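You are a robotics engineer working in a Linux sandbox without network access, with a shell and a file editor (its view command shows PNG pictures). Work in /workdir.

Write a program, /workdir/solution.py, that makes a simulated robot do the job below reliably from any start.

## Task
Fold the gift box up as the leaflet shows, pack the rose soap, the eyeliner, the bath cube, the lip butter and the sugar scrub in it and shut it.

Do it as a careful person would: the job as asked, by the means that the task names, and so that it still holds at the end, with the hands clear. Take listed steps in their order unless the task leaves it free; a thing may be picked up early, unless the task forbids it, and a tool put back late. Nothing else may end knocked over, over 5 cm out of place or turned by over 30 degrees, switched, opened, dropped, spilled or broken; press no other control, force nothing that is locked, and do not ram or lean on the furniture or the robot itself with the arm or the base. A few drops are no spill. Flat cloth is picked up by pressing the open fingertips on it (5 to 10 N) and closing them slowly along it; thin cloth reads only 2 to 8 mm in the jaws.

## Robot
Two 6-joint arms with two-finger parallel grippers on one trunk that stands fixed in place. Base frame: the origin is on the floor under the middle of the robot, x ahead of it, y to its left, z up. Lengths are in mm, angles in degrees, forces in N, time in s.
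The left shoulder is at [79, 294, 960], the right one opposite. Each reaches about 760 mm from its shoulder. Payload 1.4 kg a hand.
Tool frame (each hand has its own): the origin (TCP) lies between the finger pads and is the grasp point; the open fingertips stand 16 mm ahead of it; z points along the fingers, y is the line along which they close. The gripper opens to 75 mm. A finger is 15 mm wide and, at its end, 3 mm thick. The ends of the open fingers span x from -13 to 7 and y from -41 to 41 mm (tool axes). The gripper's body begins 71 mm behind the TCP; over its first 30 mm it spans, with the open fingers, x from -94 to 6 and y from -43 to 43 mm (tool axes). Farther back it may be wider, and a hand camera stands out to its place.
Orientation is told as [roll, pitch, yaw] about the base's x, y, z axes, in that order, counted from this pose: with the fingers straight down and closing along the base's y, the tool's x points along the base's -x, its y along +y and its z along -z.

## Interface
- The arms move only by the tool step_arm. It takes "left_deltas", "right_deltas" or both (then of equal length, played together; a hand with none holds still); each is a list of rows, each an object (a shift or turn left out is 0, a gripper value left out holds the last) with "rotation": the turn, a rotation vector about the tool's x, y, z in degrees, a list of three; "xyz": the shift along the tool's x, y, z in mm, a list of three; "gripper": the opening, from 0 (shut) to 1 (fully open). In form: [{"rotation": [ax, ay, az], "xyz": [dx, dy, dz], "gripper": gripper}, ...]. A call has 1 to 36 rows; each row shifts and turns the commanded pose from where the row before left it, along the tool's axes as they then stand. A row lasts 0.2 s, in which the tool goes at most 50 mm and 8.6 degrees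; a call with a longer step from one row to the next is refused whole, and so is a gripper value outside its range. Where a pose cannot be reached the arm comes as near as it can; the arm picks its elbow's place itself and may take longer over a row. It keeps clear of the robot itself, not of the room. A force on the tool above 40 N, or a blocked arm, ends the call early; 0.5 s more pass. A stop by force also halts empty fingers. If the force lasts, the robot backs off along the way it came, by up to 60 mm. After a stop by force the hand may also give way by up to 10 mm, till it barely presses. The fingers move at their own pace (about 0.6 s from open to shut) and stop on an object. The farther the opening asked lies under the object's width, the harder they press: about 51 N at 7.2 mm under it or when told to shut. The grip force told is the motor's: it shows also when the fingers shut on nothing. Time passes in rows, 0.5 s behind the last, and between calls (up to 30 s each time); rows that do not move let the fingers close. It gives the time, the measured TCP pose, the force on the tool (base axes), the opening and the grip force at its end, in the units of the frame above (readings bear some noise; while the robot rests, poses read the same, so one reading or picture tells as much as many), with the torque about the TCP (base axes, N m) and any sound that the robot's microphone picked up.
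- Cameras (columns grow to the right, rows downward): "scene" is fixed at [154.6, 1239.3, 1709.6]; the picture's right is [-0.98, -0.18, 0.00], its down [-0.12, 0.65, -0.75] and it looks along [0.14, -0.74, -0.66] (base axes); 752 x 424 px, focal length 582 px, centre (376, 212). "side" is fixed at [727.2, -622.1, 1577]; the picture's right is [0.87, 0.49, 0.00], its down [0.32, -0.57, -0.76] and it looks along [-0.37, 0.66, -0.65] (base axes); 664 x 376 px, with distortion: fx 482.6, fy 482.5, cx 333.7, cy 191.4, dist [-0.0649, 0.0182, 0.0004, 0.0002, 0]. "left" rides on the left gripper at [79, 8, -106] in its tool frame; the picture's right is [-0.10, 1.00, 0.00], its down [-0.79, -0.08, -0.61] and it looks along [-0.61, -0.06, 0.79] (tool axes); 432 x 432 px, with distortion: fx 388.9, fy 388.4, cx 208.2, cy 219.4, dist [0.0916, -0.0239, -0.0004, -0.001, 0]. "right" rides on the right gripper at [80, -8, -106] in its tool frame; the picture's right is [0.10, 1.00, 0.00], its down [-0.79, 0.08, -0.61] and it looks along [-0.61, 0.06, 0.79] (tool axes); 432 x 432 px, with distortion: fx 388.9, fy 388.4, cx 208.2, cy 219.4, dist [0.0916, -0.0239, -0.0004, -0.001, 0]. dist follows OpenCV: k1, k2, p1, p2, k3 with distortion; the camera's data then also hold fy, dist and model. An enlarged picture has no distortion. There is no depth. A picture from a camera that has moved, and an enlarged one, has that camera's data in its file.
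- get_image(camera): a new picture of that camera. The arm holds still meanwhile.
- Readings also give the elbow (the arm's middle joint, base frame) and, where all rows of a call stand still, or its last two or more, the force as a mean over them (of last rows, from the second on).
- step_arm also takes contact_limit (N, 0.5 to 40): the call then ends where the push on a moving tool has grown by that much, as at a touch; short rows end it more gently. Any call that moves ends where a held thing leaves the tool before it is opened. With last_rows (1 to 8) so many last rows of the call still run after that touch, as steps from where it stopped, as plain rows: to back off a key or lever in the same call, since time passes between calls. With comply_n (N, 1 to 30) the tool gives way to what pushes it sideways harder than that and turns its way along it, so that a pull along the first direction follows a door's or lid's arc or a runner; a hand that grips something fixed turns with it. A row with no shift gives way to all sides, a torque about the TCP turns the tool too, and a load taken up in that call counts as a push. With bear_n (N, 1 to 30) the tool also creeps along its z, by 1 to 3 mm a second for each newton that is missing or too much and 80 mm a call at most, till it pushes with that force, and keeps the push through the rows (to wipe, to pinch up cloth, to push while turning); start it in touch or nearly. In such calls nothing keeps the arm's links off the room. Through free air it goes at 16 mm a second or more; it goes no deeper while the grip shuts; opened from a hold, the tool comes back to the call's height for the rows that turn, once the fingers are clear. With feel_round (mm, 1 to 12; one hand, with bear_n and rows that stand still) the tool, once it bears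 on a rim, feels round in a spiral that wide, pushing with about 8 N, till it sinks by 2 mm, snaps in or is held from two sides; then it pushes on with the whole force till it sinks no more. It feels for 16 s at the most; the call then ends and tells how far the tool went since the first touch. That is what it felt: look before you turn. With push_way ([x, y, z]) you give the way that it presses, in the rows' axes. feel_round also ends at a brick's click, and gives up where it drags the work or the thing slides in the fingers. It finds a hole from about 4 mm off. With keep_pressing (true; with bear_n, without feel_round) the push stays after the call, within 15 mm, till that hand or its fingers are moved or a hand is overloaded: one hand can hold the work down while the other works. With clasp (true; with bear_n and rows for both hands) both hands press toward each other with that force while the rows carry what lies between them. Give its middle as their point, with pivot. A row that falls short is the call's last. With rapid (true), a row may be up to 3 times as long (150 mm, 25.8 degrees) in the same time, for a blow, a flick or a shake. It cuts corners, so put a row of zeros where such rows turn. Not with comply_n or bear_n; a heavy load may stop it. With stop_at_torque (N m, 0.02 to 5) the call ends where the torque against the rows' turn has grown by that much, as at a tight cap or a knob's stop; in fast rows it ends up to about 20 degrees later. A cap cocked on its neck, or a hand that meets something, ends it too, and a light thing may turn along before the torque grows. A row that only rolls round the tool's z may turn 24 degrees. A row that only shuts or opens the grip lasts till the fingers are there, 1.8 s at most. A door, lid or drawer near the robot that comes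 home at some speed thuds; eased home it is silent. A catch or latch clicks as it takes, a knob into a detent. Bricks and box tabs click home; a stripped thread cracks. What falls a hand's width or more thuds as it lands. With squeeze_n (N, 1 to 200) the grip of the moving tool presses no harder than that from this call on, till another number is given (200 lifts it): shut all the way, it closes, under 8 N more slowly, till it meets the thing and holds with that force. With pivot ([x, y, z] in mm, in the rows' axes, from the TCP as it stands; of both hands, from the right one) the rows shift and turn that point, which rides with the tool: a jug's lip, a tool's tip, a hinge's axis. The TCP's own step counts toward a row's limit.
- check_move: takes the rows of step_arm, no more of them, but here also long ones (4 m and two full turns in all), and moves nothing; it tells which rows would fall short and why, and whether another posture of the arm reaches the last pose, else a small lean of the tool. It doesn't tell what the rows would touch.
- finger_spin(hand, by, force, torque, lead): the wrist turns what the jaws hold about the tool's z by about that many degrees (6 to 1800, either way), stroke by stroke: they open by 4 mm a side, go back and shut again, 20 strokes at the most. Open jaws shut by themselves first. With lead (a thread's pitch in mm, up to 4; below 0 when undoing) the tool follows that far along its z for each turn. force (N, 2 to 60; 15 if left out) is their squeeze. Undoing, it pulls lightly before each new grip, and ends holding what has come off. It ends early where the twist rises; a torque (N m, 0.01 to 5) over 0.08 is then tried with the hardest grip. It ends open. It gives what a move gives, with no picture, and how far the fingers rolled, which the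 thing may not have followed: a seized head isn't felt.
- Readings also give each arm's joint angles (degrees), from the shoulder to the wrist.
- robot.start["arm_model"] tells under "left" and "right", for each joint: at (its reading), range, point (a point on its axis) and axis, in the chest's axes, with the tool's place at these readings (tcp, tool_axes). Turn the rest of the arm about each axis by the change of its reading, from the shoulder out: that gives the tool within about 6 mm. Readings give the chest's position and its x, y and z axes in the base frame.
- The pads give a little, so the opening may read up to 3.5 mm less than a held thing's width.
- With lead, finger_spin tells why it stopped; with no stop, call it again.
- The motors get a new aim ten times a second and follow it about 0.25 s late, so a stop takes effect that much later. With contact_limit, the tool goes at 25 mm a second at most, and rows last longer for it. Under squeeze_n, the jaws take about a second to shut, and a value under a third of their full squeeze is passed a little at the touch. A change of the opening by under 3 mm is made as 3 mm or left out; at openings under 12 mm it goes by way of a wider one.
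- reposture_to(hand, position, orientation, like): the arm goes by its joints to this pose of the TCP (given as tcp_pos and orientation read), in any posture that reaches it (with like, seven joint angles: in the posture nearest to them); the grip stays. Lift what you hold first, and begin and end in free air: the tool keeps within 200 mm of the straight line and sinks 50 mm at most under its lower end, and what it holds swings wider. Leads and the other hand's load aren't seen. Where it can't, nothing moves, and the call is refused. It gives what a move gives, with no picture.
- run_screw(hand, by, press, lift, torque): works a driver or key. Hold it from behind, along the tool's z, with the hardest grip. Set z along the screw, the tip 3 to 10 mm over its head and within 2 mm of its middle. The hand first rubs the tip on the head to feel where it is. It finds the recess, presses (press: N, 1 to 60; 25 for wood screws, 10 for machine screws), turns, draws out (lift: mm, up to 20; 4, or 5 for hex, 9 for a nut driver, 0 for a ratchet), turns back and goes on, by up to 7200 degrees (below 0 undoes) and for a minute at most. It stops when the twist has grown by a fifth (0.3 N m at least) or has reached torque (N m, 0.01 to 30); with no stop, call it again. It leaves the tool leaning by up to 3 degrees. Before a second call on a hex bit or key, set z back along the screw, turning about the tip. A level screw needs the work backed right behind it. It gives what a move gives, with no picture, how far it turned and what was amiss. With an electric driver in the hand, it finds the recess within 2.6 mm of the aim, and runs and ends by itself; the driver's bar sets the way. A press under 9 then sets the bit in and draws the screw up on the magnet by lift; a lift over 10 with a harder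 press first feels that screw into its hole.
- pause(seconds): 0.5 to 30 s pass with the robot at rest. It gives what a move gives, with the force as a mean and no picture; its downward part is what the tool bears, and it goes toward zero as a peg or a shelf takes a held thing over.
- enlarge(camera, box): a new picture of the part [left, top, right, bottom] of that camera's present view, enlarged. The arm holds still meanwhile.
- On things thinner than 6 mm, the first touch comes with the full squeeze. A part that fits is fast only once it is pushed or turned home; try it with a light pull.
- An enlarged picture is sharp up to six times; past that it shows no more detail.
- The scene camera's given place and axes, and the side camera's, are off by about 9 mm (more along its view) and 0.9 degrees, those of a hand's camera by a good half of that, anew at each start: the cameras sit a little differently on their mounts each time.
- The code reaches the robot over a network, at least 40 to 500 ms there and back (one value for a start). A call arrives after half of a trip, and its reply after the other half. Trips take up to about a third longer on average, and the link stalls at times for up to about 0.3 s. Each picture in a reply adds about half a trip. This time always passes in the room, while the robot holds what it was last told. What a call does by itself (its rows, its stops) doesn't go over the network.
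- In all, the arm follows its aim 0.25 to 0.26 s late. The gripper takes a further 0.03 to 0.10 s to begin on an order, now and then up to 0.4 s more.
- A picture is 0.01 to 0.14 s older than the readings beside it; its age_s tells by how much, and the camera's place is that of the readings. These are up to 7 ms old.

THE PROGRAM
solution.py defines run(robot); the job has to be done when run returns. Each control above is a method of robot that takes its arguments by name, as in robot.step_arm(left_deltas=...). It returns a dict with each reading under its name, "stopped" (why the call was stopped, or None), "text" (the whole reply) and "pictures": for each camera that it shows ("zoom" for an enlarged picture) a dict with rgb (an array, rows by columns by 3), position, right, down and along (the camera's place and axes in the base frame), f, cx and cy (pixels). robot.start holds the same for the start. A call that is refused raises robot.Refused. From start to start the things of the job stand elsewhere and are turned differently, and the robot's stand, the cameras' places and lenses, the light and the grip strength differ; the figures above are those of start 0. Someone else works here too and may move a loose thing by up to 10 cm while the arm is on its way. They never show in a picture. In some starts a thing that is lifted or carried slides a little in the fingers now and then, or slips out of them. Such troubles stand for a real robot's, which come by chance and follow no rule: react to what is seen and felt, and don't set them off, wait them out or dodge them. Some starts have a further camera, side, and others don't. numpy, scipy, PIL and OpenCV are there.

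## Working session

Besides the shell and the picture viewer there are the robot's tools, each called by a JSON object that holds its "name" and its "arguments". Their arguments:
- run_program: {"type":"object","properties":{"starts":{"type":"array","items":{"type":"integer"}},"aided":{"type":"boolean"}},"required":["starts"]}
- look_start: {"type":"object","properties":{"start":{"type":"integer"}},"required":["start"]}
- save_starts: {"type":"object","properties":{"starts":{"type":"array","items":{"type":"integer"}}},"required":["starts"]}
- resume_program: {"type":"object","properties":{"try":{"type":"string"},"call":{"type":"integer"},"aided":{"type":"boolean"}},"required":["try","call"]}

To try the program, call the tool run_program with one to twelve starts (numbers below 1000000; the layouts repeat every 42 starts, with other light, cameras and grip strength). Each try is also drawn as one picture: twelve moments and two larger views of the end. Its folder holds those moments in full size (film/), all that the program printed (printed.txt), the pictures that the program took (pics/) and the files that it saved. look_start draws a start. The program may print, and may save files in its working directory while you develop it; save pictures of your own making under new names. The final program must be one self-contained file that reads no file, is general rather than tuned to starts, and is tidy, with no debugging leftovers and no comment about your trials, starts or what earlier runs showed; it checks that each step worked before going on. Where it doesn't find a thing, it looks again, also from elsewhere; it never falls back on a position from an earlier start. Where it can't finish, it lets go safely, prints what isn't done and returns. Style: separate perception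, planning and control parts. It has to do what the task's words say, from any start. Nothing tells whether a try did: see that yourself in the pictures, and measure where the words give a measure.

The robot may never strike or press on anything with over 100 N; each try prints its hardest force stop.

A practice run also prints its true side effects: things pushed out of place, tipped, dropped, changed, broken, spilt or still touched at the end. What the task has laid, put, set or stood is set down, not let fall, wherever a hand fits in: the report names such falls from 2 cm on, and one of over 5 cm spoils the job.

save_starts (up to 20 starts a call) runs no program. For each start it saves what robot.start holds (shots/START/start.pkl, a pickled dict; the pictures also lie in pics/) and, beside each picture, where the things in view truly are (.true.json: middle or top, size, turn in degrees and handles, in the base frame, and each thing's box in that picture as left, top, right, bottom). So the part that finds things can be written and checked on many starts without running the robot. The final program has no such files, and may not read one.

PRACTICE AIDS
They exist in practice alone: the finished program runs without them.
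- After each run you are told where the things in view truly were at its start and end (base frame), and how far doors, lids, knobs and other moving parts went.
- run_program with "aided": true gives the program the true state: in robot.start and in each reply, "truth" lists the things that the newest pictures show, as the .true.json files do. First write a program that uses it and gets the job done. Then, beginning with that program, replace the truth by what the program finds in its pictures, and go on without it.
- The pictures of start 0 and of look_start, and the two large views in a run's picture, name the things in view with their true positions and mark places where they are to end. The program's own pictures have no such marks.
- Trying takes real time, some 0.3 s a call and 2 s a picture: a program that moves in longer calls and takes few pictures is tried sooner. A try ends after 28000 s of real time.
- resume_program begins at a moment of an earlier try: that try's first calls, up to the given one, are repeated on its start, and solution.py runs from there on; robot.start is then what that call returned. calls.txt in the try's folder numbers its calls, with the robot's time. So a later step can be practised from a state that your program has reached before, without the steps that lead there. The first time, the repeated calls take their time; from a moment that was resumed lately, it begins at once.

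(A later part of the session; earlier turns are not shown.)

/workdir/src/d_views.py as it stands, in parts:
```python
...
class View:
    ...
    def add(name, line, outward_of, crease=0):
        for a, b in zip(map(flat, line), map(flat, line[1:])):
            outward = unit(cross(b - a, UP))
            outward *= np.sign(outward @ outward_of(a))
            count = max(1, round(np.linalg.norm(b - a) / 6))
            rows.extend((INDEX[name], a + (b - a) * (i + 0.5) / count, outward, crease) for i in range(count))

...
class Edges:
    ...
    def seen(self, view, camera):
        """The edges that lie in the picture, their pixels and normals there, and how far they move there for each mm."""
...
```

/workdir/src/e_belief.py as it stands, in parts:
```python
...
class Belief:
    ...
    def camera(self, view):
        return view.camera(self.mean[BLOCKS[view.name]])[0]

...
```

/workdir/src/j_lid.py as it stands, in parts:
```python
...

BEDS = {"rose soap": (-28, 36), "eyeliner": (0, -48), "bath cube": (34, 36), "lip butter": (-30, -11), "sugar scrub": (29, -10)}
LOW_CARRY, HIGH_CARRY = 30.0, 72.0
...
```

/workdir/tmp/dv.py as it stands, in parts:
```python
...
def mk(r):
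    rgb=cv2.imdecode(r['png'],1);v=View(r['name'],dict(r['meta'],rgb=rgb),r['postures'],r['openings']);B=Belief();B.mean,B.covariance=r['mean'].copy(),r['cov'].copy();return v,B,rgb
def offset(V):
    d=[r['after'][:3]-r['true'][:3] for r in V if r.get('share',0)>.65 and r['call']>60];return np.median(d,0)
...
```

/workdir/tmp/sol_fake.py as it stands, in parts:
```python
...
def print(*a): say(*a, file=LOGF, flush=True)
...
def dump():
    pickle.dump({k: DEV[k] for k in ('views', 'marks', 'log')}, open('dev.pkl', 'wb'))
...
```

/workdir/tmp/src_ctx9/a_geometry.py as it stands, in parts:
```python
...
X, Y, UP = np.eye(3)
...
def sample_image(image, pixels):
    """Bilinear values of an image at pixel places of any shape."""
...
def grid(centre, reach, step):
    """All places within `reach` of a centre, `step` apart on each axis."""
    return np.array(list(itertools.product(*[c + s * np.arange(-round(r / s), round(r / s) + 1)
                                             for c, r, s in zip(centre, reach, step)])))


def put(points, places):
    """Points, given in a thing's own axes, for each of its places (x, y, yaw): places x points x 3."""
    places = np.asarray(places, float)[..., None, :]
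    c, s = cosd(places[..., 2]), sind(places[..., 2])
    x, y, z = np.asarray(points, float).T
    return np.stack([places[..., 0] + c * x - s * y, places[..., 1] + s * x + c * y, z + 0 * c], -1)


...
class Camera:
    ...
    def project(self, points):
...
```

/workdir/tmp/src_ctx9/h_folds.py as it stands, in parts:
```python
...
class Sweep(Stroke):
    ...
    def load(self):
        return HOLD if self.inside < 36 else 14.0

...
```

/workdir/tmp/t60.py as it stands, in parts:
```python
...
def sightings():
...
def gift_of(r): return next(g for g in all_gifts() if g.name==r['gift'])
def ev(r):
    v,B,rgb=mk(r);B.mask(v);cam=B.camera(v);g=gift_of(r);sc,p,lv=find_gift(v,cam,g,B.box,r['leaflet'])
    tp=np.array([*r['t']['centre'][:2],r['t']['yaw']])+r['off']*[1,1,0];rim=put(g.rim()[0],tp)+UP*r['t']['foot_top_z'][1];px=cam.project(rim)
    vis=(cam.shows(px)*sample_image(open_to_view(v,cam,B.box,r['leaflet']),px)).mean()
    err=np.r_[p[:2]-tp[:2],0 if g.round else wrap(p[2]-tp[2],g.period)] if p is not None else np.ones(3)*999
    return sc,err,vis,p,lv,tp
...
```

```bash
cd /workdir && cat src/h_folds.py src/i_pairs.py
```

```text
# ======================================================================================
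# Planning: folding with one hand
# ======================================================================================
# A crease keeps about two thirds of what it is bent beyond 15 degrees, so each flap is bent well past upright.

HOLD = 21.0
HOVER = 72.0


def rest_angle(peak):
    return max(0.65 * (peak - 15), 0.0)


@dataclass(frozen=True)
class Flap:
    """A flap that one hand can fold: the panel it hangs on, its creases, and spots on its crease and edge."""
    parent: str
    creases: tuple
    hinge: tuple
    edge: tuple
    spots: tuple
    peak: float

    def section(self, box, spot=0.0):
        """Point on the crease, outward direction, length and angle of the flap at a spot along it."""
        outward = flat(PANELS[self.creases[0]].outward)
        along = spot * np.abs(cross(outward, UP))[:2]
        hinge, edge = box.on(self.parent, *(self.hinge + along)), box.on(self.creases[-1], *(self.edge + along))
        outward, chord = box.axes @ outward, edge - hinge
        return hinge + UP * CARD / 2, outward, np.linalg.norm(chord), np.degrees(np.arctan2(chord[2], chord @ outward))

    def angle(self, box):
        return self.section(box)[3]


FLAPS = {"inner": Flap("front", ("top", "inner"), (0, -139.5), (0, -197.4), (0, -12, 12), 150),
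         "tuck": Flap("lid", ("tuck",), (0, 302.4), (0, 347.3), (0, -25, 25), 112)}
for _name, _sign in (("right", 1), ("left", -1)):
    FLAPS[_name + " side"] = Flap("base", (_name + " side",), (81.5 * _sign, 0), (134.6 * _sign, 0), (0, -40, 40), 148)
    FLAPS[_name + " wing"] = Flap("lid", (_name + " wing",), (76.8 * _sign, 237), (122.2 * _sign, 237), (0, -25, 25), 150)


@dataclass(frozen=True, eq=False)
class Stroke:
    """One hand bends a flap: the inner finger holds the card down, the outer one carries the flap's edge up.

    The hand tilts, as far as `top`, about the inner fingertip, which stands `inside` the crease.
    """
    side: str
    flap: Flap
    spot: float
    hinge: np.ndarray
    outward: np.ndarray
    length: float
    angle: float
    top: float
    lean: float
    flip: int

    def renewed(self, box):
        hinge, outward, _, _ = self.flap.section(box, self.spot)
        return replace(self, hinge=hinge, outward=outward)

    def at(self, tilt, width, load=0.0):
        contact = np.array([7 * np.sign(self.lean), -self.flip * (width / 2 + 2.5), 0])
        anchor = self.hinge - self.outward * (self.inside + 2.5)
        return Step(Pose.placing(contact, anchor, hand_axes(self.outward, tilt, self.lean, self.flip)), width, -load * UP, contact)

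    @property
    def hover(self):
        return self.start.shifted(UP * HOVER)

    def press(self):
        return self.start.pressing(-7 * UP).line(self.start.pressing(-self.load * UP), 2)

    def release(self):
        opened = self.at(self.last_tilt, JAWS)
        return (self.steps()[-1].line(opened.pressing(-7 * UP), 4) + [opened]
                + opened.line(self.at(self.last_tilt / 2, JAWS).shifted(UP * HOVER / 2), 4) + [replace(self.hover, opening=JAWS)])

    def key_steps(self):
        return [self.at(self.top + 4, self.start.opening, self.load), self.start.pressing(-self.load * UP), self.at(self.top, JAWS), self.hover]

    def room(self, world):
        return world.room(self.side, self.key_steps(), (self.flap.parent, *self.flap.creases))


class Pry(Stroke):
    """The stroke for a flap that lies low: its edge is squeezed toward the crease and sticks to the outer pad."""
    inside, load, squeeze, best_top, seconds = 2.0, HOLD, 14.0, 50, 0

    @property
    def outcome(self):
        return self.angle + 14, 12

    @property
    def span(self):
        return self.inside + self.length * cosd(self.angle)

    @property
    def first_tilt(self):
        """The tilt at which the inner fingertip is on the card and the outer one on the table."""
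        return -np.degrees(CARD / (self.span + 7))

    @property
    def last_tilt(self):
        return self.top

    @property
    def start(self):
        return self.at(self.first_tilt, self.span + 7)

    @property
    def peak(self):
        return self.angle + self.top

    def steps(self):
        gripped = self.at(self.first_tilt, self.span, HOLD)
        seated = replace(gripped, contact=gripped.contact * [1, -1, 1])
        way = [self.start.pressing(-HOLD * UP), gripped]
        if self.angle < 4:
            way += gripped.line(seated, 2) + seated.line(gripped, 2)
        way += [self.at(tilt, self.span - 2, HOLD) for tilt in (0, 4, 8, 13, *np.linspace(18, self.top, int(self.top / 7)))]
        return [replace(step, opening=self.span - 18) for step in way]


class Sweep(Stroke):
    """The stroke for a flap that stands half up: the outer finger sweeps it over toward the inner one."""

    @property
    def squeeze(self):
        return 17.0 if self.flap.peak > 100 else 6.0

    @property
    def seconds(self):
        return 5 if self.peak > 139 else 2 if self.flap.peak < 100 else 0

    @property
    def outcome(self):
        return (83, 4) if self.flap.peak < 100 else (max(rest_angle(self.peak) - 3, self.angle), 12)

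    @property
    def load(self):
        return HOLD if self.inside < 36 else 14.0

    @property
    def best_top(self):
        return 25 if self.flap.peak < 100 else 45 if self.inside < 36 else 35

    @property
    def inside(self):
        return min(JAWS - 7 - self.length * cosd(self.angle), self.length + 4, 52)

    @property
    def last_tilt(self):
        return self.bends()[-1][0]

    @property
    def start(self):
        return self.at(0, JAWS)

    @property
    def peak(self):
        return self.flap.peak if self.inside * sind(self.top) > 16 else min(self.flap.peak, 92 + self.top)

    def width(self, tilt, angle):
        """The jaws' width at which the outer finger holds the flap at an angle."""
        if angle - tilt <= 90:
            return self.inside * cosd(tilt) + self.length * cosd(angle - tilt) + 1.5 * sind(angle - tilt) - 3 * sind(tilt)
        return (self.inside * sind(angle) + 1.5) / sind(angle - tilt)

    def bends(self):
        """Tilt of the hand and angle of the flap along the stroke; at first the flap's edge sticks to the pad."""
        tilts = np.linspace(0, self.top, int(self.top / 4) + 2)
        carried = tilts + np.degrees(np.arcsin(np.minimum(sind(self.angle) + self.inside * sind(tilts) / self.length, 0.8)))
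        way = [(tilt, max(angle, self.angle)) for tilt, angle in zip(tilts, carried) if angle < self.peak]
        radius = 0.72 * self.length
        for angle in np.linspace(way[-1][1], self.peak, int((self.peak - way[-1][1]) / 5) + 2)[1:]:
            tilt = np.degrees(np.arctan2(radius * sind(angle), self.inside + radius * cosd(angle)))
            way.append((min(self.top, tilt) if angle > 130 else self.top, angle))
        return way

    def steps(self):
        way = []
        for tilt, angle in self.bends():
            over = np.clip((angle - 100) / 40, 0, 1)
            step = self.at(tilt, self.width(tilt, angle), self.load + over * (HOLD + 2 - self.load))
            way.append(replace(step, opening=max(step.opening - 8 - 8 * over, 0)))
        return self.start.pressing(-self.load * UP).line(way[0], 3) + way[1:]


def plan_stroke(world, flap, side="left"):
    """The stroke that bends a flap well, in a posture in which the arm is not too stiff to dose its push."""
    best, kind = Plan(), Pry if flap.angle(world.box) < 30 else Sweep
    for lean, spot, flip in itertools.product((0, 15, -15, 30), flap.spots, (1, -1)):
        stroke = kind(side, flap, spot, *flap.section(world.box, spot), 0, lean, flip)
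        if joint_room(world.models[side].posture(stroke.start.pose)) < 3:
            continue
        cost = (0.4 * abs(lean) + 0.04 * abs(spot)
                + (12 if kind is Pry else 6) * max(world.stiffness(side, stroke.start) - 1.8, 0))
        for top in range(stroke.best_top, 20, -5):
            if cost >= best.cost:
                break
            stroke = replace(stroke, top=top)
            room = stroke.room(world.alone(side))
            if room > 0 and cost + 0.3 * max(10 - room, 0) < best.cost:
                best = Plan(cost + 0.3 * max(10 - room, 0), (stroke,))
            cost += 5
    return best


# ======================================================================================
# Planning: folding with two hands
# ======================================================================================

@dataclass(frozen=True, eq=False)
class Move:
    """What one hand does: it comes from `hover` to the first of its steps; `work` names the panels it may touch.

    `boxes` holds the box's state at each step. The hand stays a while after `peak` steps, so that the crease sets.
    """
    side: str
    hover: Step
    steps: list
    work: tuple
    cost: float
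    boxes: list = None
    peak: int = None

    def key_steps(self):
        return self.steps[:-1:max(len(self.steps) // 8, 1)] + [self.steps[-1], self.hover]

    def room(self, world):
        if not self.boxes:
            return world.room(self.side, self.key_steps(), self.work)
        room = replace(world, box=self.boxes[0]).room(self.side, [self.hover, self.steps[0]], self.work)
        for i in range(len(self.steps) - 1, 0, -4):
            if room > 0:
                room = min(room, replace(world, box=self.boxes[i]).room(self.side, [self.steps[i]], self.work))
        return room


def feasible(world, moves, count):
    """The cheapest moves that an arm can make, with their cost and spheres."""
    found = []
    for move in sorted(moves, key=lambda move: move.cost):
        room = move.room(world)
        if room > 0:
            found.append((move.cost + 0.5 * max(12 - room, 0), move, world.spheres(move.side, move.key_steps())))
            if len(found) == count:
                break
    return found


def plan_one(world, moves):
    """The best of some moves while the other arm stays where it is."""
    plans = [Plan(cost + 0.03 * world.effort(move.side, world.posture(move.side, move.hover)), (move,))
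             for cost, move, _ in feasible(world, moves, 10)]
    return min(plans, key=lambda plan: plan.cost, default=Plan())


def plan_pair(world, holds, moves):
    """The best pair of a hold for one hand and a move for the other."""
    best, pairs = Plan(), []
    for side in SIGN:
        if found := feasible(world.alone(side), [move for move in moves if move.side == side], 30):
            pairs += itertools.product(feasible(world.alone(OTHER[side]), [hold for hold in holds if hold.side != side], 200), found)
    for (hold_cost, hold, holding), (move_cost, move, moving) in sorted(pairs, key=lambda pair: pair[0][0] + pair[1][0]):
        if hold_cost + move_cost >= best.cost:
            break
        room = min((between_arms(moving, centres) - RADII).min() for centres in holding[:-1])
        cost = hold_cost + move_cost + 0.5 * max(20 - room, 0)
        if room > 0 and cost < best.cost:
            best = Plan(cost, (hold, move))
    return best


def holds_on(box, side, spots, force):
    """Ways to press panels that lie on the table down with the shut fingers; a spot is panel, u, v and cost."""
    holds = []
    for (name, u, v, cost), yaw, lean in itertools.product(spots, range(0, 360, 30), (0, 15, -15, 28, -28)):
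        step = fingertip_at(box.at(u, v, CARD), hand_axes(heading(yaw), 0, lean), -UP, force)
        hover = step.pressing(NO_FORCE).shifted(UP * HOVER)
        holds.append(Move(side, hover, [step], (name, "front", "top"), cost + 0.5 * abs(lean)))
    return holds


def ear_pushes(box, side, ear, peak):
    """Ways to push an ear round with the shut fingers.

    At first the fingertips lead and push low, or else the side wall would tip in and jam the ear on the card below.
    """
    signs = np.sign(PANELS[ear].hinge)
    angles = np.linspace(box[ear] - 24, peak, int((peak - box[ear]) / 12) + 4)
    bent = [box.bent({ear: angle}) for angle in angles]
    touches = [(b.on(ear, *signs * [81.5 + 12, 83.2 + 44], -CARD / 2), b.rotations[INDEX[ear], :, 2]) for b in bent]
    touches = [(flat(point, max(point[2], TABLE_Z + 11)), toward) for point, toward in touches]
    outward, inward = signs[0] * box.axes[:, 0], -signs[1] * box.axes[:, 1]
    moves = []
    for yaw, lean, slant in itertools.product(range(-120, 121, 20), (0, 12, -12, 24), (0, 8, 16, -10)):
        upright = hand_axes(turn(UP * yaw) @ cross(inward, UP), 0, lean)
        slanted = [turn(cross(UP, outward) * slant * np.clip((100 - angle) / 70, 0, 1)) @ upright for angle in angles]
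        early = max(finger_lead(axes, unit(flat(toward)), 38) for axes, (_, toward) in zip(slanted[1:5], touches[1:]))
        leads = [max(finger_lead(axes, toward, 38), 0) for axes, (_, toward) in zip(slanted, touches)]
        if max(leads) < 26:
            steps = [fingertip_at(point - toward * lead, axes, toward, 0.01 * max(angle, 0))
                     for (point, toward), lead, axes, angle in zip(touches, leads, slanted, angles)]
            cost = 0.2 * abs(lean) + 0.1 * abs(slant) + 0.4 * max(leads[5:], default=0) + max(early + 2, 0)
            moves.append(Move(side, steps[0].shifted(UP * 60), steps, (ear,), cost))
    return moves


def plan_ear(world, ear):
    """One hand holds the blank down while the other pushes an ear in."""
    box, sign = world.box, np.sign(PANELS[ear].hinge[0])
    if "front" in ear:
        holds = holds_on(box, "left", [("base", -30 * sign, 40, 0), ("back", 0, 125, 0), ("lid", 0, 170, 3)], 22)
        holds += holds_on(box, "right", [("inner", -55 * sign, -175, 10), ("inner", -20 * sign, -185, 10)], 22)
    else:
        holds = holds_on(box, "right", [("front", u, -120, 0) for u in (0, -45, 45)], 22)
    return plan_pair(world, holds, [move for side in SIGN for move in ear_pushes(box, side, ear, 150)])


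# Angles of the front wall, its top and the inner wall; how far out the finger bears on that; tilt and opening of the hand.
ROLL = ((50, 3, 20, 24, 42, 0), (70, 3, 20, 27, 30, 0), (86, 4, 22, 29, 15, 0), (89, 13, 38, 30, 10, 26), (87, 28, 42, 33, 8, 46),
        (85, 36, 56, 36, 5, 52), (85, 38, 75, 37, 0, 52), (86, 42, 92, 38, 0, 46), (88, 46, 106, 39, 0, 36), (89, 52, 116, 41, 0, 24),
        (90, 58, 120, 43, 0, 13))
FRONT_WALL = ("front", "top", "inner", "left front ear", "right front ear")
CREASE = 120.0  # the moment at which a long crease yields, in N mm


def front_rolls(box, side):
    """Ways to raise the front wall and roll the inner wall over the ears.

    The shut fingers lift the flap and carry it up. Then the jaws open: the inner finger wipes the inner wall over and
    down, starting near its root so that the wall's top bends first, and the outer one comes down behind the wall.
    """
    outward = -box.axes[:, 1]
    _, reach, height = box.local(box.on("inner", 0, -197.4, -CARD / 2))
    low = max(height / 2 - 2, 4)
    keys = [(box.at(0, v, up), NO_FORCE, tilt, 0) for v, up, tilt in ((reach - 10, low, 45), (reach + 8, low, 45), (-168, 28, 48))]
    for front, top, inner, radius, tilt, opening in ROLL:
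        bent = box.bent({"front": front, "top": top, "inner": inner})
        slope = front + top + inner
        wipe = np.clip(abs(slope - 180) / 60, 0, 0.5)
        force = np.array([0, -wipe, 1]) * CREASE / (radius + 7) if opening else UP * CREASE / (radius + 60)
        keys.append((bent.on("inner", 0, -146.3 - radius, -CARD / 2 - 2.5 * max(sind(slope - tilt), 0)),
                     bent.rotations[INDEX["inner"]] @ force, tilt, opening))
    moves = []
    for u, lean, flip in itertools.product((-50, -42, -56), (22, 30, 14), (1, -1)):
        steps = []
        for point, force, tilt, opening in keys:
            contact = np.array([7 * np.sign(lean), -flip * opening / 2, 0])
            pose = Pose.placing(contact, point + u * box.axes[:, 0], hand_axes(outward, -tilt, lean, flip))
            steps.append(Step(pose, opening, force, contact))
        moves.append(Move(side, steps[0].shifted(UP * 45), steps + [replace(steps[-1], opening=0)], FRONT_WALL,
                          0.3 * abs(u + 50) + 0.8 * abs(lean - 22)))
    return moves


def ridge_presses(box, side):
    """Ways to press the far end of the rolled wall's top down with the shut fingers."""
    presses = []
    for u, yaw, lean, tilt in itertools.product((72, 64), range(0, 360, 15), (0, 12, -12, 24, -24), (0, 12, -12)):
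        step = Step(Pose(box.at(u, -80, 60), box.axes @ hand_axes(heading(yaw), tilt, lean)), 0)
        presses.append(Move(side, step.shifted(UP * 40), [step], FRONT_WALL + ("right side",),
                            0.4 * abs(lean) + 0.4 * abs(tilt) + 20 * abs(sind(yaw))))
    return presses


def plan_roll(world):
    """The left hand holds the floor down while the right one rolls the front wall, and then presses that wall home."""
    box = world.box
    rolled = replace(world, box=box.bent(dict(zip(FRONT_WALL, ROLL[-1][:3]))))
    rolls, presses = [], ridge_presses(box, "left")
    for _, roll, _ in feasible(world.alone("right"), front_rolls(box, "right"), 4):
        pinch = roll.steps[-2]
        press = plan_one(rolled.with_arm("right", world.posture("right", pinch), pinch.opening), presses)
        if press.moves:
            rolls.append(replace(roll, cost=roll.cost + press.cost))
    spots = [("base", u, v, 0.1 * (v - 30) + 0.2 * (u + 45)) for u in (0, -25, -45) for v in (30, 48)]
    return plan_pair(world, holds_on(box, "left", spots, 26), rolls)
```

```bash
cd /workdir && cat dev2/mk.py dev2/common.py dev2/all.py dev2/harness.py; cat tmp/fake.py tmp/all42.sh tmp/sum42.py tmp/t60.py tmp/lib.py tmp/ed.py tmp/lg.sh
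```

```text
import sys,pickle,glob
src=''.join(open(f).read() for f in sorted(glob.glob('/workdir/src/*.py')))
if len(sys.argv)>1:
    res=None
    if len(sys.argv)>2:
        d=[f'/workdir/runs/{sys.argv[2]}']
        M=pickle.load(open(d[0]+'/dev.pkl','rb'))['marks'];n=int(sys.argv[3]);res=(n,M[n])
    src+=open('/workdir/dev2/harness.py').read()+'RESUME=%r\n'%(res,)+open('/workdir/dev2/common.py').read()+open('/workdir/dev2/'+sys.argv[1]).read()
open('/workdir/solution.py','w').write(src);compile(src,'s','exec')
def mstr(job, m):
    if isinstance(m, Stroke): return '%s %s a%.0f in%.0f top%d lean%d K%.1f' % (type(m).__name__, short(m.flap.creases[-1]), m.angle, m.inside, m.top, m.lean, job.world.stiffness(m.side, m.start))
    p = m.steps[0].pose; return '%s at %s z %s x %s c%.0f' % (m.side[0], job.box.local(p.point).astype(int), np.round(p.axes[:, 2] @ job.box.axes, 1), np.round(p.axes[:, 0] @ job.box.axes, 1), m.cost)
def hook(cls, name, before=None, after=None):
    f = getattr(cls, name)
    def g(job, *a, **k):
        t = time.process_time()
        if before: before(job, *a)
        r = f(job, *a, **k)
        if after: after(job, r, time.process_time() - t, *a)
        return r
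    setattr(cls, name, g)
def fresh(): return {n: a for n, a in tangles().items() if n in INDEX and DEV['truth'][n]['call'] > DEV.get('since', 0)}
RESCUE = True
def _inspect(job, reach=0.0):
    DEV['since'] = DEV['calls']; DEV['group'] = DEV['calls']; err = None
    try: _inspect0(job, reach)
    except Trouble as e: err = e
    DEV['group'] = None; T = fresh(); bad = {n: job.box[n] - a for n, a in T.items() if abs(job.box[n] - a) > 5}; d = job.box.place - tplace()
    print('SEEN', 'n%d' % sum(v['call'] > DEV['since'] for v in DEV['views']), '%d,%d,%d' % tuple(job.box.place), ' '.join('%s=%.0f' % (short(n), job.box[n]) + ('(%+.0f)' % (job.box[n] - T[n]) if abs(job.box[n] - T.get(n, job.box[n])) > 2 else '') for n in sorted(NAMES[1:]) if abs(job.box[n]) > 5 or n in bad))
    if T and (bad or err or np.abs(d).max() > 20):
        print('WRONG', err, bad, d)
        if RESCUE:
            for n, a in T.items():
                if n in bad or job.belief.spread(n) > 3: job.belief.expect_angle(n, a, 1.5)
            job.belief.expect_place(tplace() + getattr(job, 'off', 0), 3, 1); job.look('scene'); job.look_well(job.idle, (220, 380)); err = None
    elif T: job.off = d
    if err: raise err
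    if not job.busy: mark(job, 'seen', True)
_inspect0 = Worker.inspect; Worker.inspect = _inspect
_init0 = Trouble.__init__
def _tinit(self, *a): Exception.__init__(self, *a); print('TROUBLE', DEV['calls'], *a)
Trouble.__init__ = _tinit
TASKS = 'find_box find_gifts fold_sides fold_ears roll_front fold_lid_flaps raise_back pack shut'.split()
for _n in TASKS: hook(Folder, _n, after=lambda job, r, t, n=_n: mark(job, n))
hook(Folder, 'arrange', after=lambda job, r, t, p, work: print('PLAN', DEV['calls'], '%.0fs' % t, ' | '.join(mstr(job, m) for m in r)))
hook(Folder, 'slide', before=lambda job, m: print('SLIDE', job.box.place, m.boxes[-1].place, m.work[:1], mstr(job, m)))
def gerr(job, g, place):
    t = DEV['truth'].get(g.name)
    return '' if not t or place is None else 'err %s tilt %s z%.0f' % (np.r_[place[:2] - t['centre'][:2] - getattr(job, 'off', np.zeros(3))[:2], 0 if g.round else wrap(place[2] - t['yaw'], 180)].astype(int), t['tilt'], t['foot_top_z'][0])
def _sight(job, r, t, g, view):
    print('  sight #%d' % view.call, view.name, short(g.name), '%.2f' % r[0], None if r[1] is None else r[1].astype(int), gerr(job, g, r[1]))
    DEV['views'].append(dict(call=view.call, name=view.name, meta=view.meta, png=view.jpg, postures=view.postures, openings=view.openings, mean=job.belief.mean.copy(), cov=job.belief.covariance.copy(), truth=copy.deepcopy(DEV['truth']), gift=g.name, leaflet=job.leaflet, found=r))
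hook(Carrier, 'sight', after=_sight)
hook(Carrier, 'reach_for', after=lambda job, r, t, g, *a: print('CARRY', DEV['calls'], g.name, r[0].side, r[0].across, r[0].lean, g.place.astype(int), r[1].astype(int)))
hook(Carrier, 'carry', after=lambda job, *a: mark(job, 'carried', True))
hook(Hands, 'grip', after=lambda h, r, t, side, o: show(JOB[0], side, 'grip'))
_run0 = run
def whole(skip=(), stop=None):
    def body(job):
        globals()['Folder'] = lambda robot: job
        for n in list(skip) + (TASKS[TASKS.index(stop):] if stop else []): setattr(job, n, lambda: None)
        _run0(job.hands.robot); print('END t%.0f' % job.hands.reading['time'], tstr())
    return wrap_run(body, Folder)
run = whole(TASKS[:2] if RESUME else ())


# ---------------- dev harness ----------------
import pickle, time, traceback, sys
np.set_printoptions(precision=1, suppress=True, linewidth=200)
LOGF = open('log.txt', 'w'); say = print
def print(*a): say(*a, file=LOGF, flush=True)
DEV = dict(calls=0, views=[], marks={}, log=[], truth={})
def tname(n): return n.replace('gift box ','').replace(' wall','').replace('wall ','').replace('lid wing','wing').replace('lid flap','tuck')
def short(n): return ''.join(w[0] for w in n.split()) if ' ' in n else n[:3]
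_call0 = Hands._call
def _call(self, tool, **a):
    r = _call0(self, tool, **a); DEV['calls'] += 1
    for t in r.get('truth') or []: DEV['truth'][tname(t['name'])] = dict(t, call=DEV['calls'])
    DEV['log'].append(dict(call=DEV['calls'], tool=tool, r={k: v for k, v in self.reading.items() if k not in ('pictures', 'arm_model')}))
    if r.get('stopped') or 'out of reach' in r.get('text', ''): print('  STOP', DEV['calls'], str(r['stopped'])[:90], [x[:150] for x in r['text'].split('\n') if 'reach' in x])
    snd = [x for x in r.get('text', '').split('\n') if any(w in x.lower() for w in ('sound', 'click', 'thud', 'heard'))]
    if snd: print('  SOUND', DEV['calls'], snd)
    return r
Hands._call = _call
def tangles(): return {n: t['now'] for n, t in DEV['truth'].items() if 'now' in t}
def tplace():
    g = DEV['truth'].get('gift box'); return np.array([*g['centre'][:2], g['yaw']]) if g else np.zeros(3)
def tstr():
    g = DEV['truth'].get('gift box')
    if not g: return ''
    return '%d,%d,%d%s ' % (*tplace(), ' T%d' % g['tilt'] if g['tilt'] else '') + ' '.join('%s=%.0f%s' % (short(n), a, '' if DEV['truth'][n]['call'] == DEV['calls'] else '?') for n, a in sorted(tangles().items()) if abs(a) > 1.5 and (DEV['truth'][n]['call'] == DEV['calls'] or VERBOSE > 1))
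def show(job, side, tag=''):
    h = job.hands; P = h.pose(side); p = job.box.local(P.point); y = P.axes[:, 1]
    print(' ', tag, '#%d t%.0f' % (DEV['calls'], h.reading['time']), side[0], p, 'tilt%.1f' % np.degrees(np.arcsin(y[2] * np.sign(y @ (P.point - job.box.centre)))), 'F', np.round(h.reading[side + '_wrist_force']).astype(int), 'w%.1f/%.0f g%.0f' % (h.width(side), h.jaws[side], h.reading[side + '_grip_force']), '|', tstr())
VERBOSE = 1
JOB = []
_follow0 = Hands.follow
def _follow(self, ways, **k):
    r = _follow0(self, ways, **k)
    if JOB and VERBOSE > 0 and max(map(len, ways.values())) > 2:
        for side in ways: show(JOB[0], side, sys._getframe(1).f_code.co_name[:6])
    return r
Hands.follow = _follow
_play0 = Hands._play
def _play(self, ways, **k):
    r = _play0(self, ways, **k)
    if not r and 'body' in self.reading['text']:
        for side, w in ways.items():
            d = np.array([beyond_trunk(arm_spheres(side, a, o))[~UPPER_ARM] - RADII[~UPPER_ARM] for a, o in w]); i = d.min(0).argmin()
            print('   trunk', d.min(1), 'sphere', (SPHERE_CENTRE[~UPPER_ARM][i] - ZERO_HAND.point) @ ZERO_HAND.axes, SPHERE_LINK[~UPPER_ARM][i], 'aim', w[-1][0])
    return r
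Hands._play = _play
_view0 = Hands._view
def _view(self, name, picture):
    v = _view0(self, name, picture); v.call = DEV['calls']; v.meta = {k: x for k, x in picture.items() if k != 'rgb'}; v.jpg = cv2.imencode('.png', picture['rgb'])[1]
    return v
Hands._view = _view
_update0 = Belief.update
def _update(self, view, *a, **k):
    rec = dict(call=view.call, name=view.name, meta=view.meta, png=view.jpg, postures=view.postures, openings=view.openings, mean=self.mean.copy(), cov=self.covariance.copy(), args=(a, k), group=DEV.get('group'), truth=copy.deepcopy(DEV['truth']))
    DEV['views'].append(rec); s = _update0(self, view, *a, **k); rec['after'] = self.mean.copy(); rec['share'] = s
    if VERBOSE > 0:
        T = tangles(); d = ' '.join('%s%+.0f' % (short(n), self.box[n] - T[n]) for n in T if n in INDEX and DEV['truth'][n]['call'] == DEV['calls'] and abs(self.box[n] - T[n]) > 4)
        print('  look #%d %s %.2f' % (view.call, view.name, s), self.box.place - tplace(), d)
    return s
Belief.update = _update
def mark(job, tag, quiet=False):
    h = job.hands
    DEV['marks'][DEV['calls']] = pickle.dumps(dict(tag=tag, mean=job.belief.mean, cov=job.belief.covariance, aims=h.aims, trims=h.trims, jaws=h.jaws, truth=DEV['truth'],
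        reading={k: v for k, v in h.reading.items() if k not in ('pictures', 'arm_model', 'truth')}, start=DEV['start'],
        gifts=[dict(vars(g)) for g in job.gifts], table=job.table and job.table.reaches, job={k: v for k, v in vars(job).items() if k not in ('belief', 'hands', 'gifts', 'table') and not callable(v)}))
    if quiet: return print('  mark', DEV['calls'])
    print('MARK', tag, DEV['calls'], 't%.0f' % h.reading['time'], tstr())
class _Start:
    def __init__(s, robot, start): s.robot, s.start, s.Refused = robot, start, robot.Refused
    def __getattr__(s, k): return getattr(s.robot, k)
def begin(robot, cls):
    if RESUME is None:
        st = robot.start
        DEV['start'] = {**{k: v for k, v in st.items() if k not in ('pictures', 'arm_model', 'truth')}, 'pictures': {n: {**p, 'rgb': p['rgb'].shape} for n, p in st['pictures'].items()}}
        for t in st.get('truth') or []: DEV['truth'][tname(t['name'])] = dict(t, call=0)
        return cls(robot)
    R = pickle.loads(RESUME[1]); DEV['calls'] = RESUME[0]; DEV['start'] = R['start']; DEV['truth'] = R['truth']
    job = cls(_Start(robot, {**R['start'], 'pictures': {n: {**p, 'rgb': np.zeros(p['rgb'], np.uint8)} for n, p in R['start']['pictures'].items()}}))
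    h = job.hands; h.reading.update(R['reading']); h.reading.update(robot.start); h.aims, h.trims, h.jaws = R['aims'], R['trims'], R['jaws']
    job.belief.mean, job.belief.covariance = R['mean'], R['cov']; vars(job).update(R['job'])
    job.table = Table.__new__(Table); job.table.reaches = R['table']
    for g, d in zip(job.gifts, R['gifts']): vars(g).update(d)
    return job
def true_gifts(job):
    for g in job.gifts:
        t = DEV['truth'].get(g.name)
        if t: g.place = np.array([*t['centre'][:2], t['yaw']]) + np.r_[(job.box.place - tplace())[:2], 0]; g.level = t['foot_top_z'][0]
def true_angles(job, spread=2):
    for n, a in tangles().items():
        if n in INDEX and abs(job.box[n] - a) > 1.5 and DEV['truth'][n]['call'] == DEV['calls']: job.belief.expect_angle(n, a, spread)
def dump():
    pickle.dump({k: DEV[k] for k in ('views', 'marks', 'log')}, open('dev.pkl', 'wb'))
def wrap_run(body, cls):
    def run(robot):
        try: JOB.append(begin(robot, cls)); body(JOB[0])
        except Exception: print(traceback.format_exc()); say(traceback.format_exc()[-300:])
        finally: dump()
    return run
def snap(job, name, tag, box=None):
    h = job.hands; r = h._call('enlarge', camera=name, box=box) if box else h._call('get_image', camera=name)
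    DEV['snaps'] = DEV.get('snaps', 0) + 1
    cv2.imwrite('s%03d_%s.png' % (DEV['snaps'], tag), r['pictures']['zoom' if box else name]['rgb'][..., ::-1])
# dry run with a perfect fake robot (no pictures of use)
import sys,runpy,pickle,numpy as np,os,json,glob
os.chdir('/workdir/tmp')
G=runpy.run_path(os.environ.get('SOL','/workdir/solution.py'));G=G['Hands'].__init__.__globals__
s=int(sys.argv[1]);st=pickle.load(open(f'/workdir/shots/{s}/start.pkl','rb'))
T={}
for f in glob.glob(f'/workdir/shots/{s}/pics/*.true.json'):
    for t in json.load(open(f))['things']: T[t['name']]=t
st['truth']=list(T.values())
class R:
    Refused=RuntimeError
    def __init__(s):
        s.start=st;s.r={k:v for k,v in st.items() if k not in('pictures','truth')};s.r['stopped']=None;s.r['text']=''
        if G.get('RESUME'): s.r.update(pickle.loads(G['RESUME'][1])['reading']);s.start=dict(s.r)
        s.p={h:G['hand_pose'](h,np.delete(np.array(s.r[h+'_joint angles']),2)).backed(16) for h in('left','right')}
    def step_arm(s,**k):
        for h in s.p:
            rows=k.get(h+'_deltas',[]);assert len(rows)<=36
            for r in rows:
                p=s.p[h];s.p[h]=G['Pose'](p.at(np.array(r['xyz'])),p.axes@G['turn'](r.get('rotation',[0,0,0])))
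                if 'gripper' in r: s.r[h+'_width']=max(75*r['gripper'],R.floor)
                q=G['solve_joints'](h,s.p[h].backed(-16));s.r[h+'_joint angles']=list(np.insert(q,2,0))
                if G['joint_room'](q)<0: print('LIMIT',q)
        s.r['time']+=.2*max(len(k.get(h+'_deltas',[])) for h in s.p)+.7;return dict(s.r)
    def get_image(s,camera): return dict(s.r,pictures={camera:st['pictures'][camera]})
    def enlarge(s,camera,box): return dict(s.r,pictures={'zoom':st['pictures'][camera]})
    def pause(s,seconds): return dict(s.r)
def _look(job,name,reach=0):
    B=job.belief;n=G['BOX_VALUES'];B.covariance[:n]=0;B.covariance[:,:n]=0;B.loosen(np.arange(n),np.ones(n)*.5);return .9
G['Worker'].look=_look;G['RESCUE']=False;G['fresh']=lambda:{}
def _sight(job,g,view):
    if g.place is not None: return 1,g.place,g.level
    t=T[g.name];return 1,np.array([*t['centre'][:2],t['yaw']])+np.r_[(job.box.place-G['tplace']())[:2],0],740.
G['Carrier'].sight=_sight
_r=G['Carrier'].reach_for
def _rf(job,*a):
    p=_r(job,*a);R.floor=p[0].width;return p
G['Carrier'].reach_for=_rf;R.floor=0
G['hook'](G['Carrier'],'carry',after=lambda*a:setattr(R,'floor',0))
def _ck(h,*a): h.clicks+=1
G['hook'](G['Hands'],'grip',after=_ck)
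if len(sys.argv)>2: G['Worker'].look_well=lambda job,*a:_look(job,0)
G['LOGF']=open('/workdir/tmp/log%d.txt'%s,'w')
G['dump']=lambda:pickle.dump(dict(marks=G['DEV']['marks']),open('/workdir/tmp/dev%d.pkl'%s,'wb'))
G['run'](R())
cd /workdir; for s in "$@"; do echo $s; done | OMP_NUM_THREADS=1 xargs -P2 -I{} python3 tmp/fake.py {} q >/dev/null 2>&1
import re,sys
for s in map(int,sys.argv[1:]):
    o=[]
    for l in open(f'/workdir/tmp/log{s}.txt'):
        if l.startswith('SLIDE'): o.append(('P' if 'side' in l else 'F')+','.join('%d'%float(x) for x in re.findall(r'\[([^]]*)\]',l)[1].split()))
        elif l.startswith('CARRY'): o.append('c' if ' right ' in l else 'L')
        elif l.startswith('MARK') and 'find' not in l: o.append('|')
        elif l.startswith(('TROUBLE','Traceb')): o.append('!'+l.strip()[-32:]);break
        elif l.startswith('END'): o.append(l.split()[1])
    print(s,' '.join(o).replace('c c','cc').replace('c c','cc'))
# gift sightings replay
exec(open('/workdir/tmp/dv.py').read())
def sightings():
    out=[]
    for f in sorted(glob.glob('/workdir/tmp/ds_*.pkl')):
        V=pickle.load(open(f,'rb'));off=offset(V);G=[r for r in V if 'gift' in r]
        for i,r in enumerate(G):
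            ts=[x['truth'][r['gift']] for x in V if r['gift'] in x['truth']]
            if not ts: continue
            r['t']=min(ts,key=lambda t:abs(t['call']-r['call']+.1));r['off']=off;out.append(r)
    return out
def gift_of(r): return next(g for g in all_gifts() if g.name==r['gift'])
def ev(r):
    v,B,rgb=mk(r);B.mask(v);cam=B.camera(v);g=gift_of(r);sc,p,lv=find_gift(v,cam,g,B.box,r['leaflet'])
    tp=np.array([*r['t']['centre'][:2],r['t']['yaw']])+r['off']*[1,1,0];rim=put(g.rim()[0],tp)+UP*r['t']['foot_top_z'][1];px=cam.project(rim)
    vis=(cam.shows(px)*sample_image(open_to_view(v,cam,B.box,r['leaflet']),px)).mean()
    err=np.r_[p[:2]-tp[:2],0 if g.round else wrap(p[2]-tp[2],g.period)] if p is not None else np.ones(3)*999
    return sc,err,vis,p,lv,tp
def crop(r,res,k=2,n=64):
    v,B,rgb=mk(r);cam=B.camera(v);g=gift_of(r);sc,err,vis,p,lv,tp=res
    c=cam.project(flat(tp if vis>.3 else p,750)).astype(int)
    if r['name']=='scene': k,n=5,26
    else: k,n=1,130
    im=cv2.resize(np.pad(rgb,((n,n),(n,n),(0,0)))[c[1]:c[1]+2*n,c[0]:c[0]+2*n],None,fx=k,fy=k)
    if p is not None:
        for q in cam.project(put(g.rim()[0],p)+UP*(lv+g.size[2])): cv2.circle(im,((q-c+n+.5)*k).astype(int),1,(0,255,0),-1)
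    cv2.putText(im,'%s #%d %.2f v%.1f e%d'%(r['run'].replace('_start','/'),r['call'],sc,vis,np.hypot(*err[:2])),(2,12),0,.45,(255,255,0));return im
if __name__=='__main__':
    S=sightings();t=time.time();Rs=[ev(r) for r in S];print(len(S),time.time()-t);ims=[]
    for g in all_gifts():
        for cam in('scene','hand'):
            X_=[(r,x) for r,x in zip(S,Rs) if r['gift']==g.name and (r['name']=='scene')==(cam=='scene')]
            ok=lambda x:np.hypot(*x[1][:2])<15
            print(short(g.name),cam,len(X_),'true low',sorted(int(100*x[0]) for r,x in X_ if ok(x) and x[2]>.9)[:7],'partly',sorted(int(100*x[0]) for r,x in X_ if ok(x) and x[2]<=.9)[:7],'false',sorted(int(100*x[0]) for r,x in X_ if not ok(x))[-5:],'missed',sum(1 for r,x in X_ if not ok(x) and x[2]>.9),'err',np.percentile([np.abs(x[1]) for r,x in X_ if ok(x) and x[0]>.7] or [np.zeros(3)],90,axis=0))
            ims+=[crop(r,x) for r,x in X_ if (x[2]>.9 and (x[0]<.72 or not ok(x))) or (not ok(x) and x[0]>.5)]
    print(len(ims));montage(ims[:30],6)
import glob,pickle,sys
for f in sorted(glob.glob('/workdir/src/[a-y]_*.py')): exec(compile(open(f).read(),f,'exec'))
from PIL import Image
np.set_printoptions(precision=1,suppress=True,linewidth=200)
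def start(s): return pickle.load(open(f'/workdir/shots/{s}/start.pkl','rb'))
def truth(s):
    import json
    T={}
    for f in glob.glob(f'/workdir/shots/{s}/pics/*.true.json'):
        for t in json.load(open(f))['things']: T[t['name']]=t
    return T
def montage(ims,cols,out='/workdir/tmp/m.png'):
    h=max(i.shape[0] for i in ims);w=max(i.shape[1] for i in ims);M=np.zeros((h*((len(ims)+cols-1)//cols),w*cols,3),np.uint8)
    for k,i in enumerate(ims): M[k//cols*h:k//cols*h+i.shape[0],k%cols*w:k%cols*w+i.shape[1]]=i
    Image.fromarray(M).save(out)
def ed(f,*pairs):
    p='/workdir/src/%s.py'%f if '/' not in f else '/workdir/'+f;s=open(p).read()
    for a,b in zip(pairs[::2],pairs[1::2]):
        assert a in s,(f,a); s=s.replace(a,b)
    open(p,'w').write(s)
def between(f,a,b,new):
    p='/workdir/src/%s.py'%f if '/' not in f else '/workdir/'+f;s=open(p).read();i=s.index(a);j=s.index(b,i) if b else len(s)
    open(p,'w').write(s[:i]+new+s[j:])
#!/bin/bash
# lg.sh run from to : compact log between marks
awk -v a="MARK $2" -v b="MARK $3" 'index($0,a){f=1} f{print} index($0,b){if(f)exit}' runs/$1/log.txt | grep -v "look\|sight\|  mark" | sed -E "s/ (${4:-lbe|lfe|rbe|rfe|fro|inn|top|ls|rs})=[-0-9]+(\([-+0-9]+\))?//g" | grep -v " touch\| move \| carry" | cut -c1-170
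```

```bash
cd /workdir && cat tmp/dv.py && cat > tmp/t61.py <<'E'
__name__='x';exec(open('/workdir/tmp/t60.py').read())
S=[r for r in sightings()]
# all pictures (any gift) tested for the eyeliner
import copy
rows=[];seen=set();ims=[]
for f in sorted(glob.glob('/workdir/tmp/ds_*.pkl')):
    V=pickle.load(open(f,'rb'));off=offset(V)
    ts=[x['truth']['eyeliner'] for x in V if 'eyeliner' in x['truth']]
    for r in V:
        if 'gift' not in r or (f,r['call']) in seen: continue
        seen.add((f,r['call']));r=dict(r,gift='eyeliner',t=min(ts,key=lambda t:abs(t['call']-r['call']+.1)),off=off)
        x=ev(r)
        if x[3] is None: continue
        v,B,rgb=mk(r);cam=B.camera(v);g=gift_of(r)
        pts=grid((0,0,0),(32,6,0),(1,1,1));px=cam.project(put(pts,x[3])+UP*(x[4]+18));c=sample_image(v.rgb,px)
        lg=np.log(c+10);mid=(abs(pts[:,0])<22)&(abs(pts[:,1])<4)
        ok=np.hypot(*x[1][:2])<15
        rows.append((ok,r['name'][0],x[0],np.median(c,0),np.percentile(lg[mid,1],95)-np.median(lg[:,1]),r,x))
pickle.dump(rows,open('/workdir/tmp/eye.pkl','wb'))
for ok in(1,0):
    for n in 'sh':
        X_=[q for q in rows if q[0]==ok and (q[1]=='s')==(n=='s') and q[2]>.5];print('ok',ok,n,len(X_))
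        for q in sorted(X_,key=lambda q:q[2] if ok else -q[2])[:14]: print('   %.2f'%q[2],q[3].astype(int),'txt %.2f'%q[4],q[6][3].astype(int))
E
OMP_NUM_THREADS=1 python3 tmp/t61.py
```

```text
exec(open('/workdir/tmp/lib.py').read())
import time
def short(n): return ''.join(w[0] for w in n.split()) if ' ' in n else n[:3]
def DS(s): return pickle.load(open(f'/workdir/tmp/ds_{s if "_" in str(s) else "048_start%d"%s}.pkl','rb'))
def mk(r):
    rgb=cv2.imdecode(r['png'],1);v=View(r['name'],dict(r['meta'],rgb=rgb),r['postures'],r['openings']);B=Belief();B.mean,B.covariance=r['mean'].copy(),r['cov'].copy();return v,B,rgb
def offset(V):
    d=[r['after'][:3]-r['true'][:3] for r in V if r.get('share',0)>.65 and r['call']>60];return np.median(d,0)
def trueB(r,off,sp=1.):
    v,B,rgb=mk(r);B.expect_place(r['true'][:3]+off,3,1)
    for n,a,age in zip(NAMES[1:],r['true'][3:],r['age']): B.expect_angle(n,a,sp if abs(age)<6 else 3)
    return v,B,rgb
def draw(B,v,rgb,text='',k=1):
    im=cv2.resize(rgb,None,fx=k,fy=k,interpolation=cv2.INTER_CUBIC);cam=B.camera(v);B.mask(v)
    e,px,nr,g=Edges.of(B.box,cam.position).seen(v,cam);c=v.contrast(e,px,nr,np.linspace(-2,2,9)[None]).max(1)
    for p,ci in zip(px,c): cv2.circle(im,np.round((p+.5)*k-.5).astype(int),1,(0,255,0) if ci>EDGE_STEP else (0,0,255),-1)
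    cv2.putText(im,text,(3,14),0,.5,(255,255,0));return im
ok 1 s 12
   0.81 [35 33 35] txt 0.57 [ 462 -110   16]
   0.94 [36 35 37] txt 0.41 [650 -25  52]
   0.99 [65 57 57] txt 0.38 [ 417 -166   24]
   0.99 [70 62 62] txt 0.35 [ 417 -166   23]
   0.99 [68 60 61] txt 0.36 [ 417 -166   23]
   0.99 [69 61 61] txt 0.36 [ 417 -166   22]
   1.00 [66 56 60] txt 0.38 [ 417 -166   22]
   1.00 [63 69 77] txt 0.43 [416 -10 -81]
   1.00 [63 66 78] txt 0.44 [416 -12 -81]
   1.00 [63 68 76] txt 0.42 [416 -10 -82]
   1.00 [64 68 77] txt 0.43 [416 -10 -82]
   1.00 [63 66 77] txt 0.45 [416 -11 -82]
ok 1 h 53
   0.52 [80 82 99] txt 0.94 [ 417 -166   27]
   0.52 [37 44 62] txt 1.10 [357  39   0]
   0.53 [41 30 37] txt 0.44 [386  52   2]
   0.54 [104 143 188] txt 0.34 [ 385 -237   73]
   0.54 [59 61 78] txt 0.93 [ 381 -249   73]
   0.54 [74 69 83] txt 0.97 [388  44  11]
   0.54 [53 55 64] txt 0.61 [382  53  10]
   0.57 [74 81 95] txt 0.78 [415 -19 -84]
   0.57 [72 69 81] txt 0.97 [ 418 -168   22]
   0.58 [42 42 48] txt 0.94 [ 624 -143    3]
   0.59 [ 76  86 105] txt 0.84 [416 -14 -86]
   0.60 [43 43 49] txt 1.24 [ 415 -167   29]
   0.61 [53 66 82] txt 0.74 [419 -15 -86]
   0.62 [42 40 44] txt 0.12 [650 -30  54]
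ok 0 s 43
   0.96 [26 25 28] txt 0.07 [ 717 -407    9]
   0.95 [26 25 28] txt 0.08 [ 720 -406    7]
   0.95 [29 27 29] txt 0.44 [648 -24  41]
   0.93 [28 25 25] txt 0.36 [ 467 -106  -15]
   0.93 [29 25 25] txt 0.38 [ 467 -106  -15]
   0.93 [19 19 21] txt 0.44 [ 342 -231   21]
   0.92 [ 57  69 107] txt 0.50 [601 -99 -61]
   0.91 [ 55  70 109] txt 0.48 [601 -98 -63]
   0.91 [ 53  68 105] txt 0.48 [601 -98 -63]
   0.91 [ 56  71 108] txt 0.49 [601 -97 -63]
   0.91 [ 57  78 122] txt 0.42 [601 -97 -66]
   0.91 [20 20 22] txt 0.37 [ 341 -232   21]
   0.90 [ 58  72 110] txt 0.48 [601 -98 -62]
   0.90 [20 19 21] txt 0.47 [ 341 -232   20]
ok 0 h 41
   0.91 [116 106 109] txt 0.47 [675 -39  53]
   0.81 [81 67 63] txt 0.14 [708  52 -82]
   0.74 [11  7  6] txt 0.11 [432 120   5]
   0.73 [32 24 33] txt 0.31 [306 114 -83]
   0.68 [63 43 33] txt 0.17 [347 -32  -5]
   0.67 [103  77  64] txt 0.08 [608 209  81]
   0.67 [8 8 8] txt 0.06 [135  31 -90]
   0.66 [36 29 36] txt 0.02 [ 522 -556   84]
   0.64 [73 55 45] txt 0.09 [600 205  81]
   0.64 [54 51 47] txt 0.09 [672 -48  59]
   0.62 [90 72 64] txt 0.32 [702 157 -90]
   0.60 [47 74 16] txt 0.19 [ 338 -414  -68]
   0.60 [58 42 52] txt 0.56 [326  48 -83]
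   0.59 [61 47 40] txt 0.12 [ 632 -268  -83]
```

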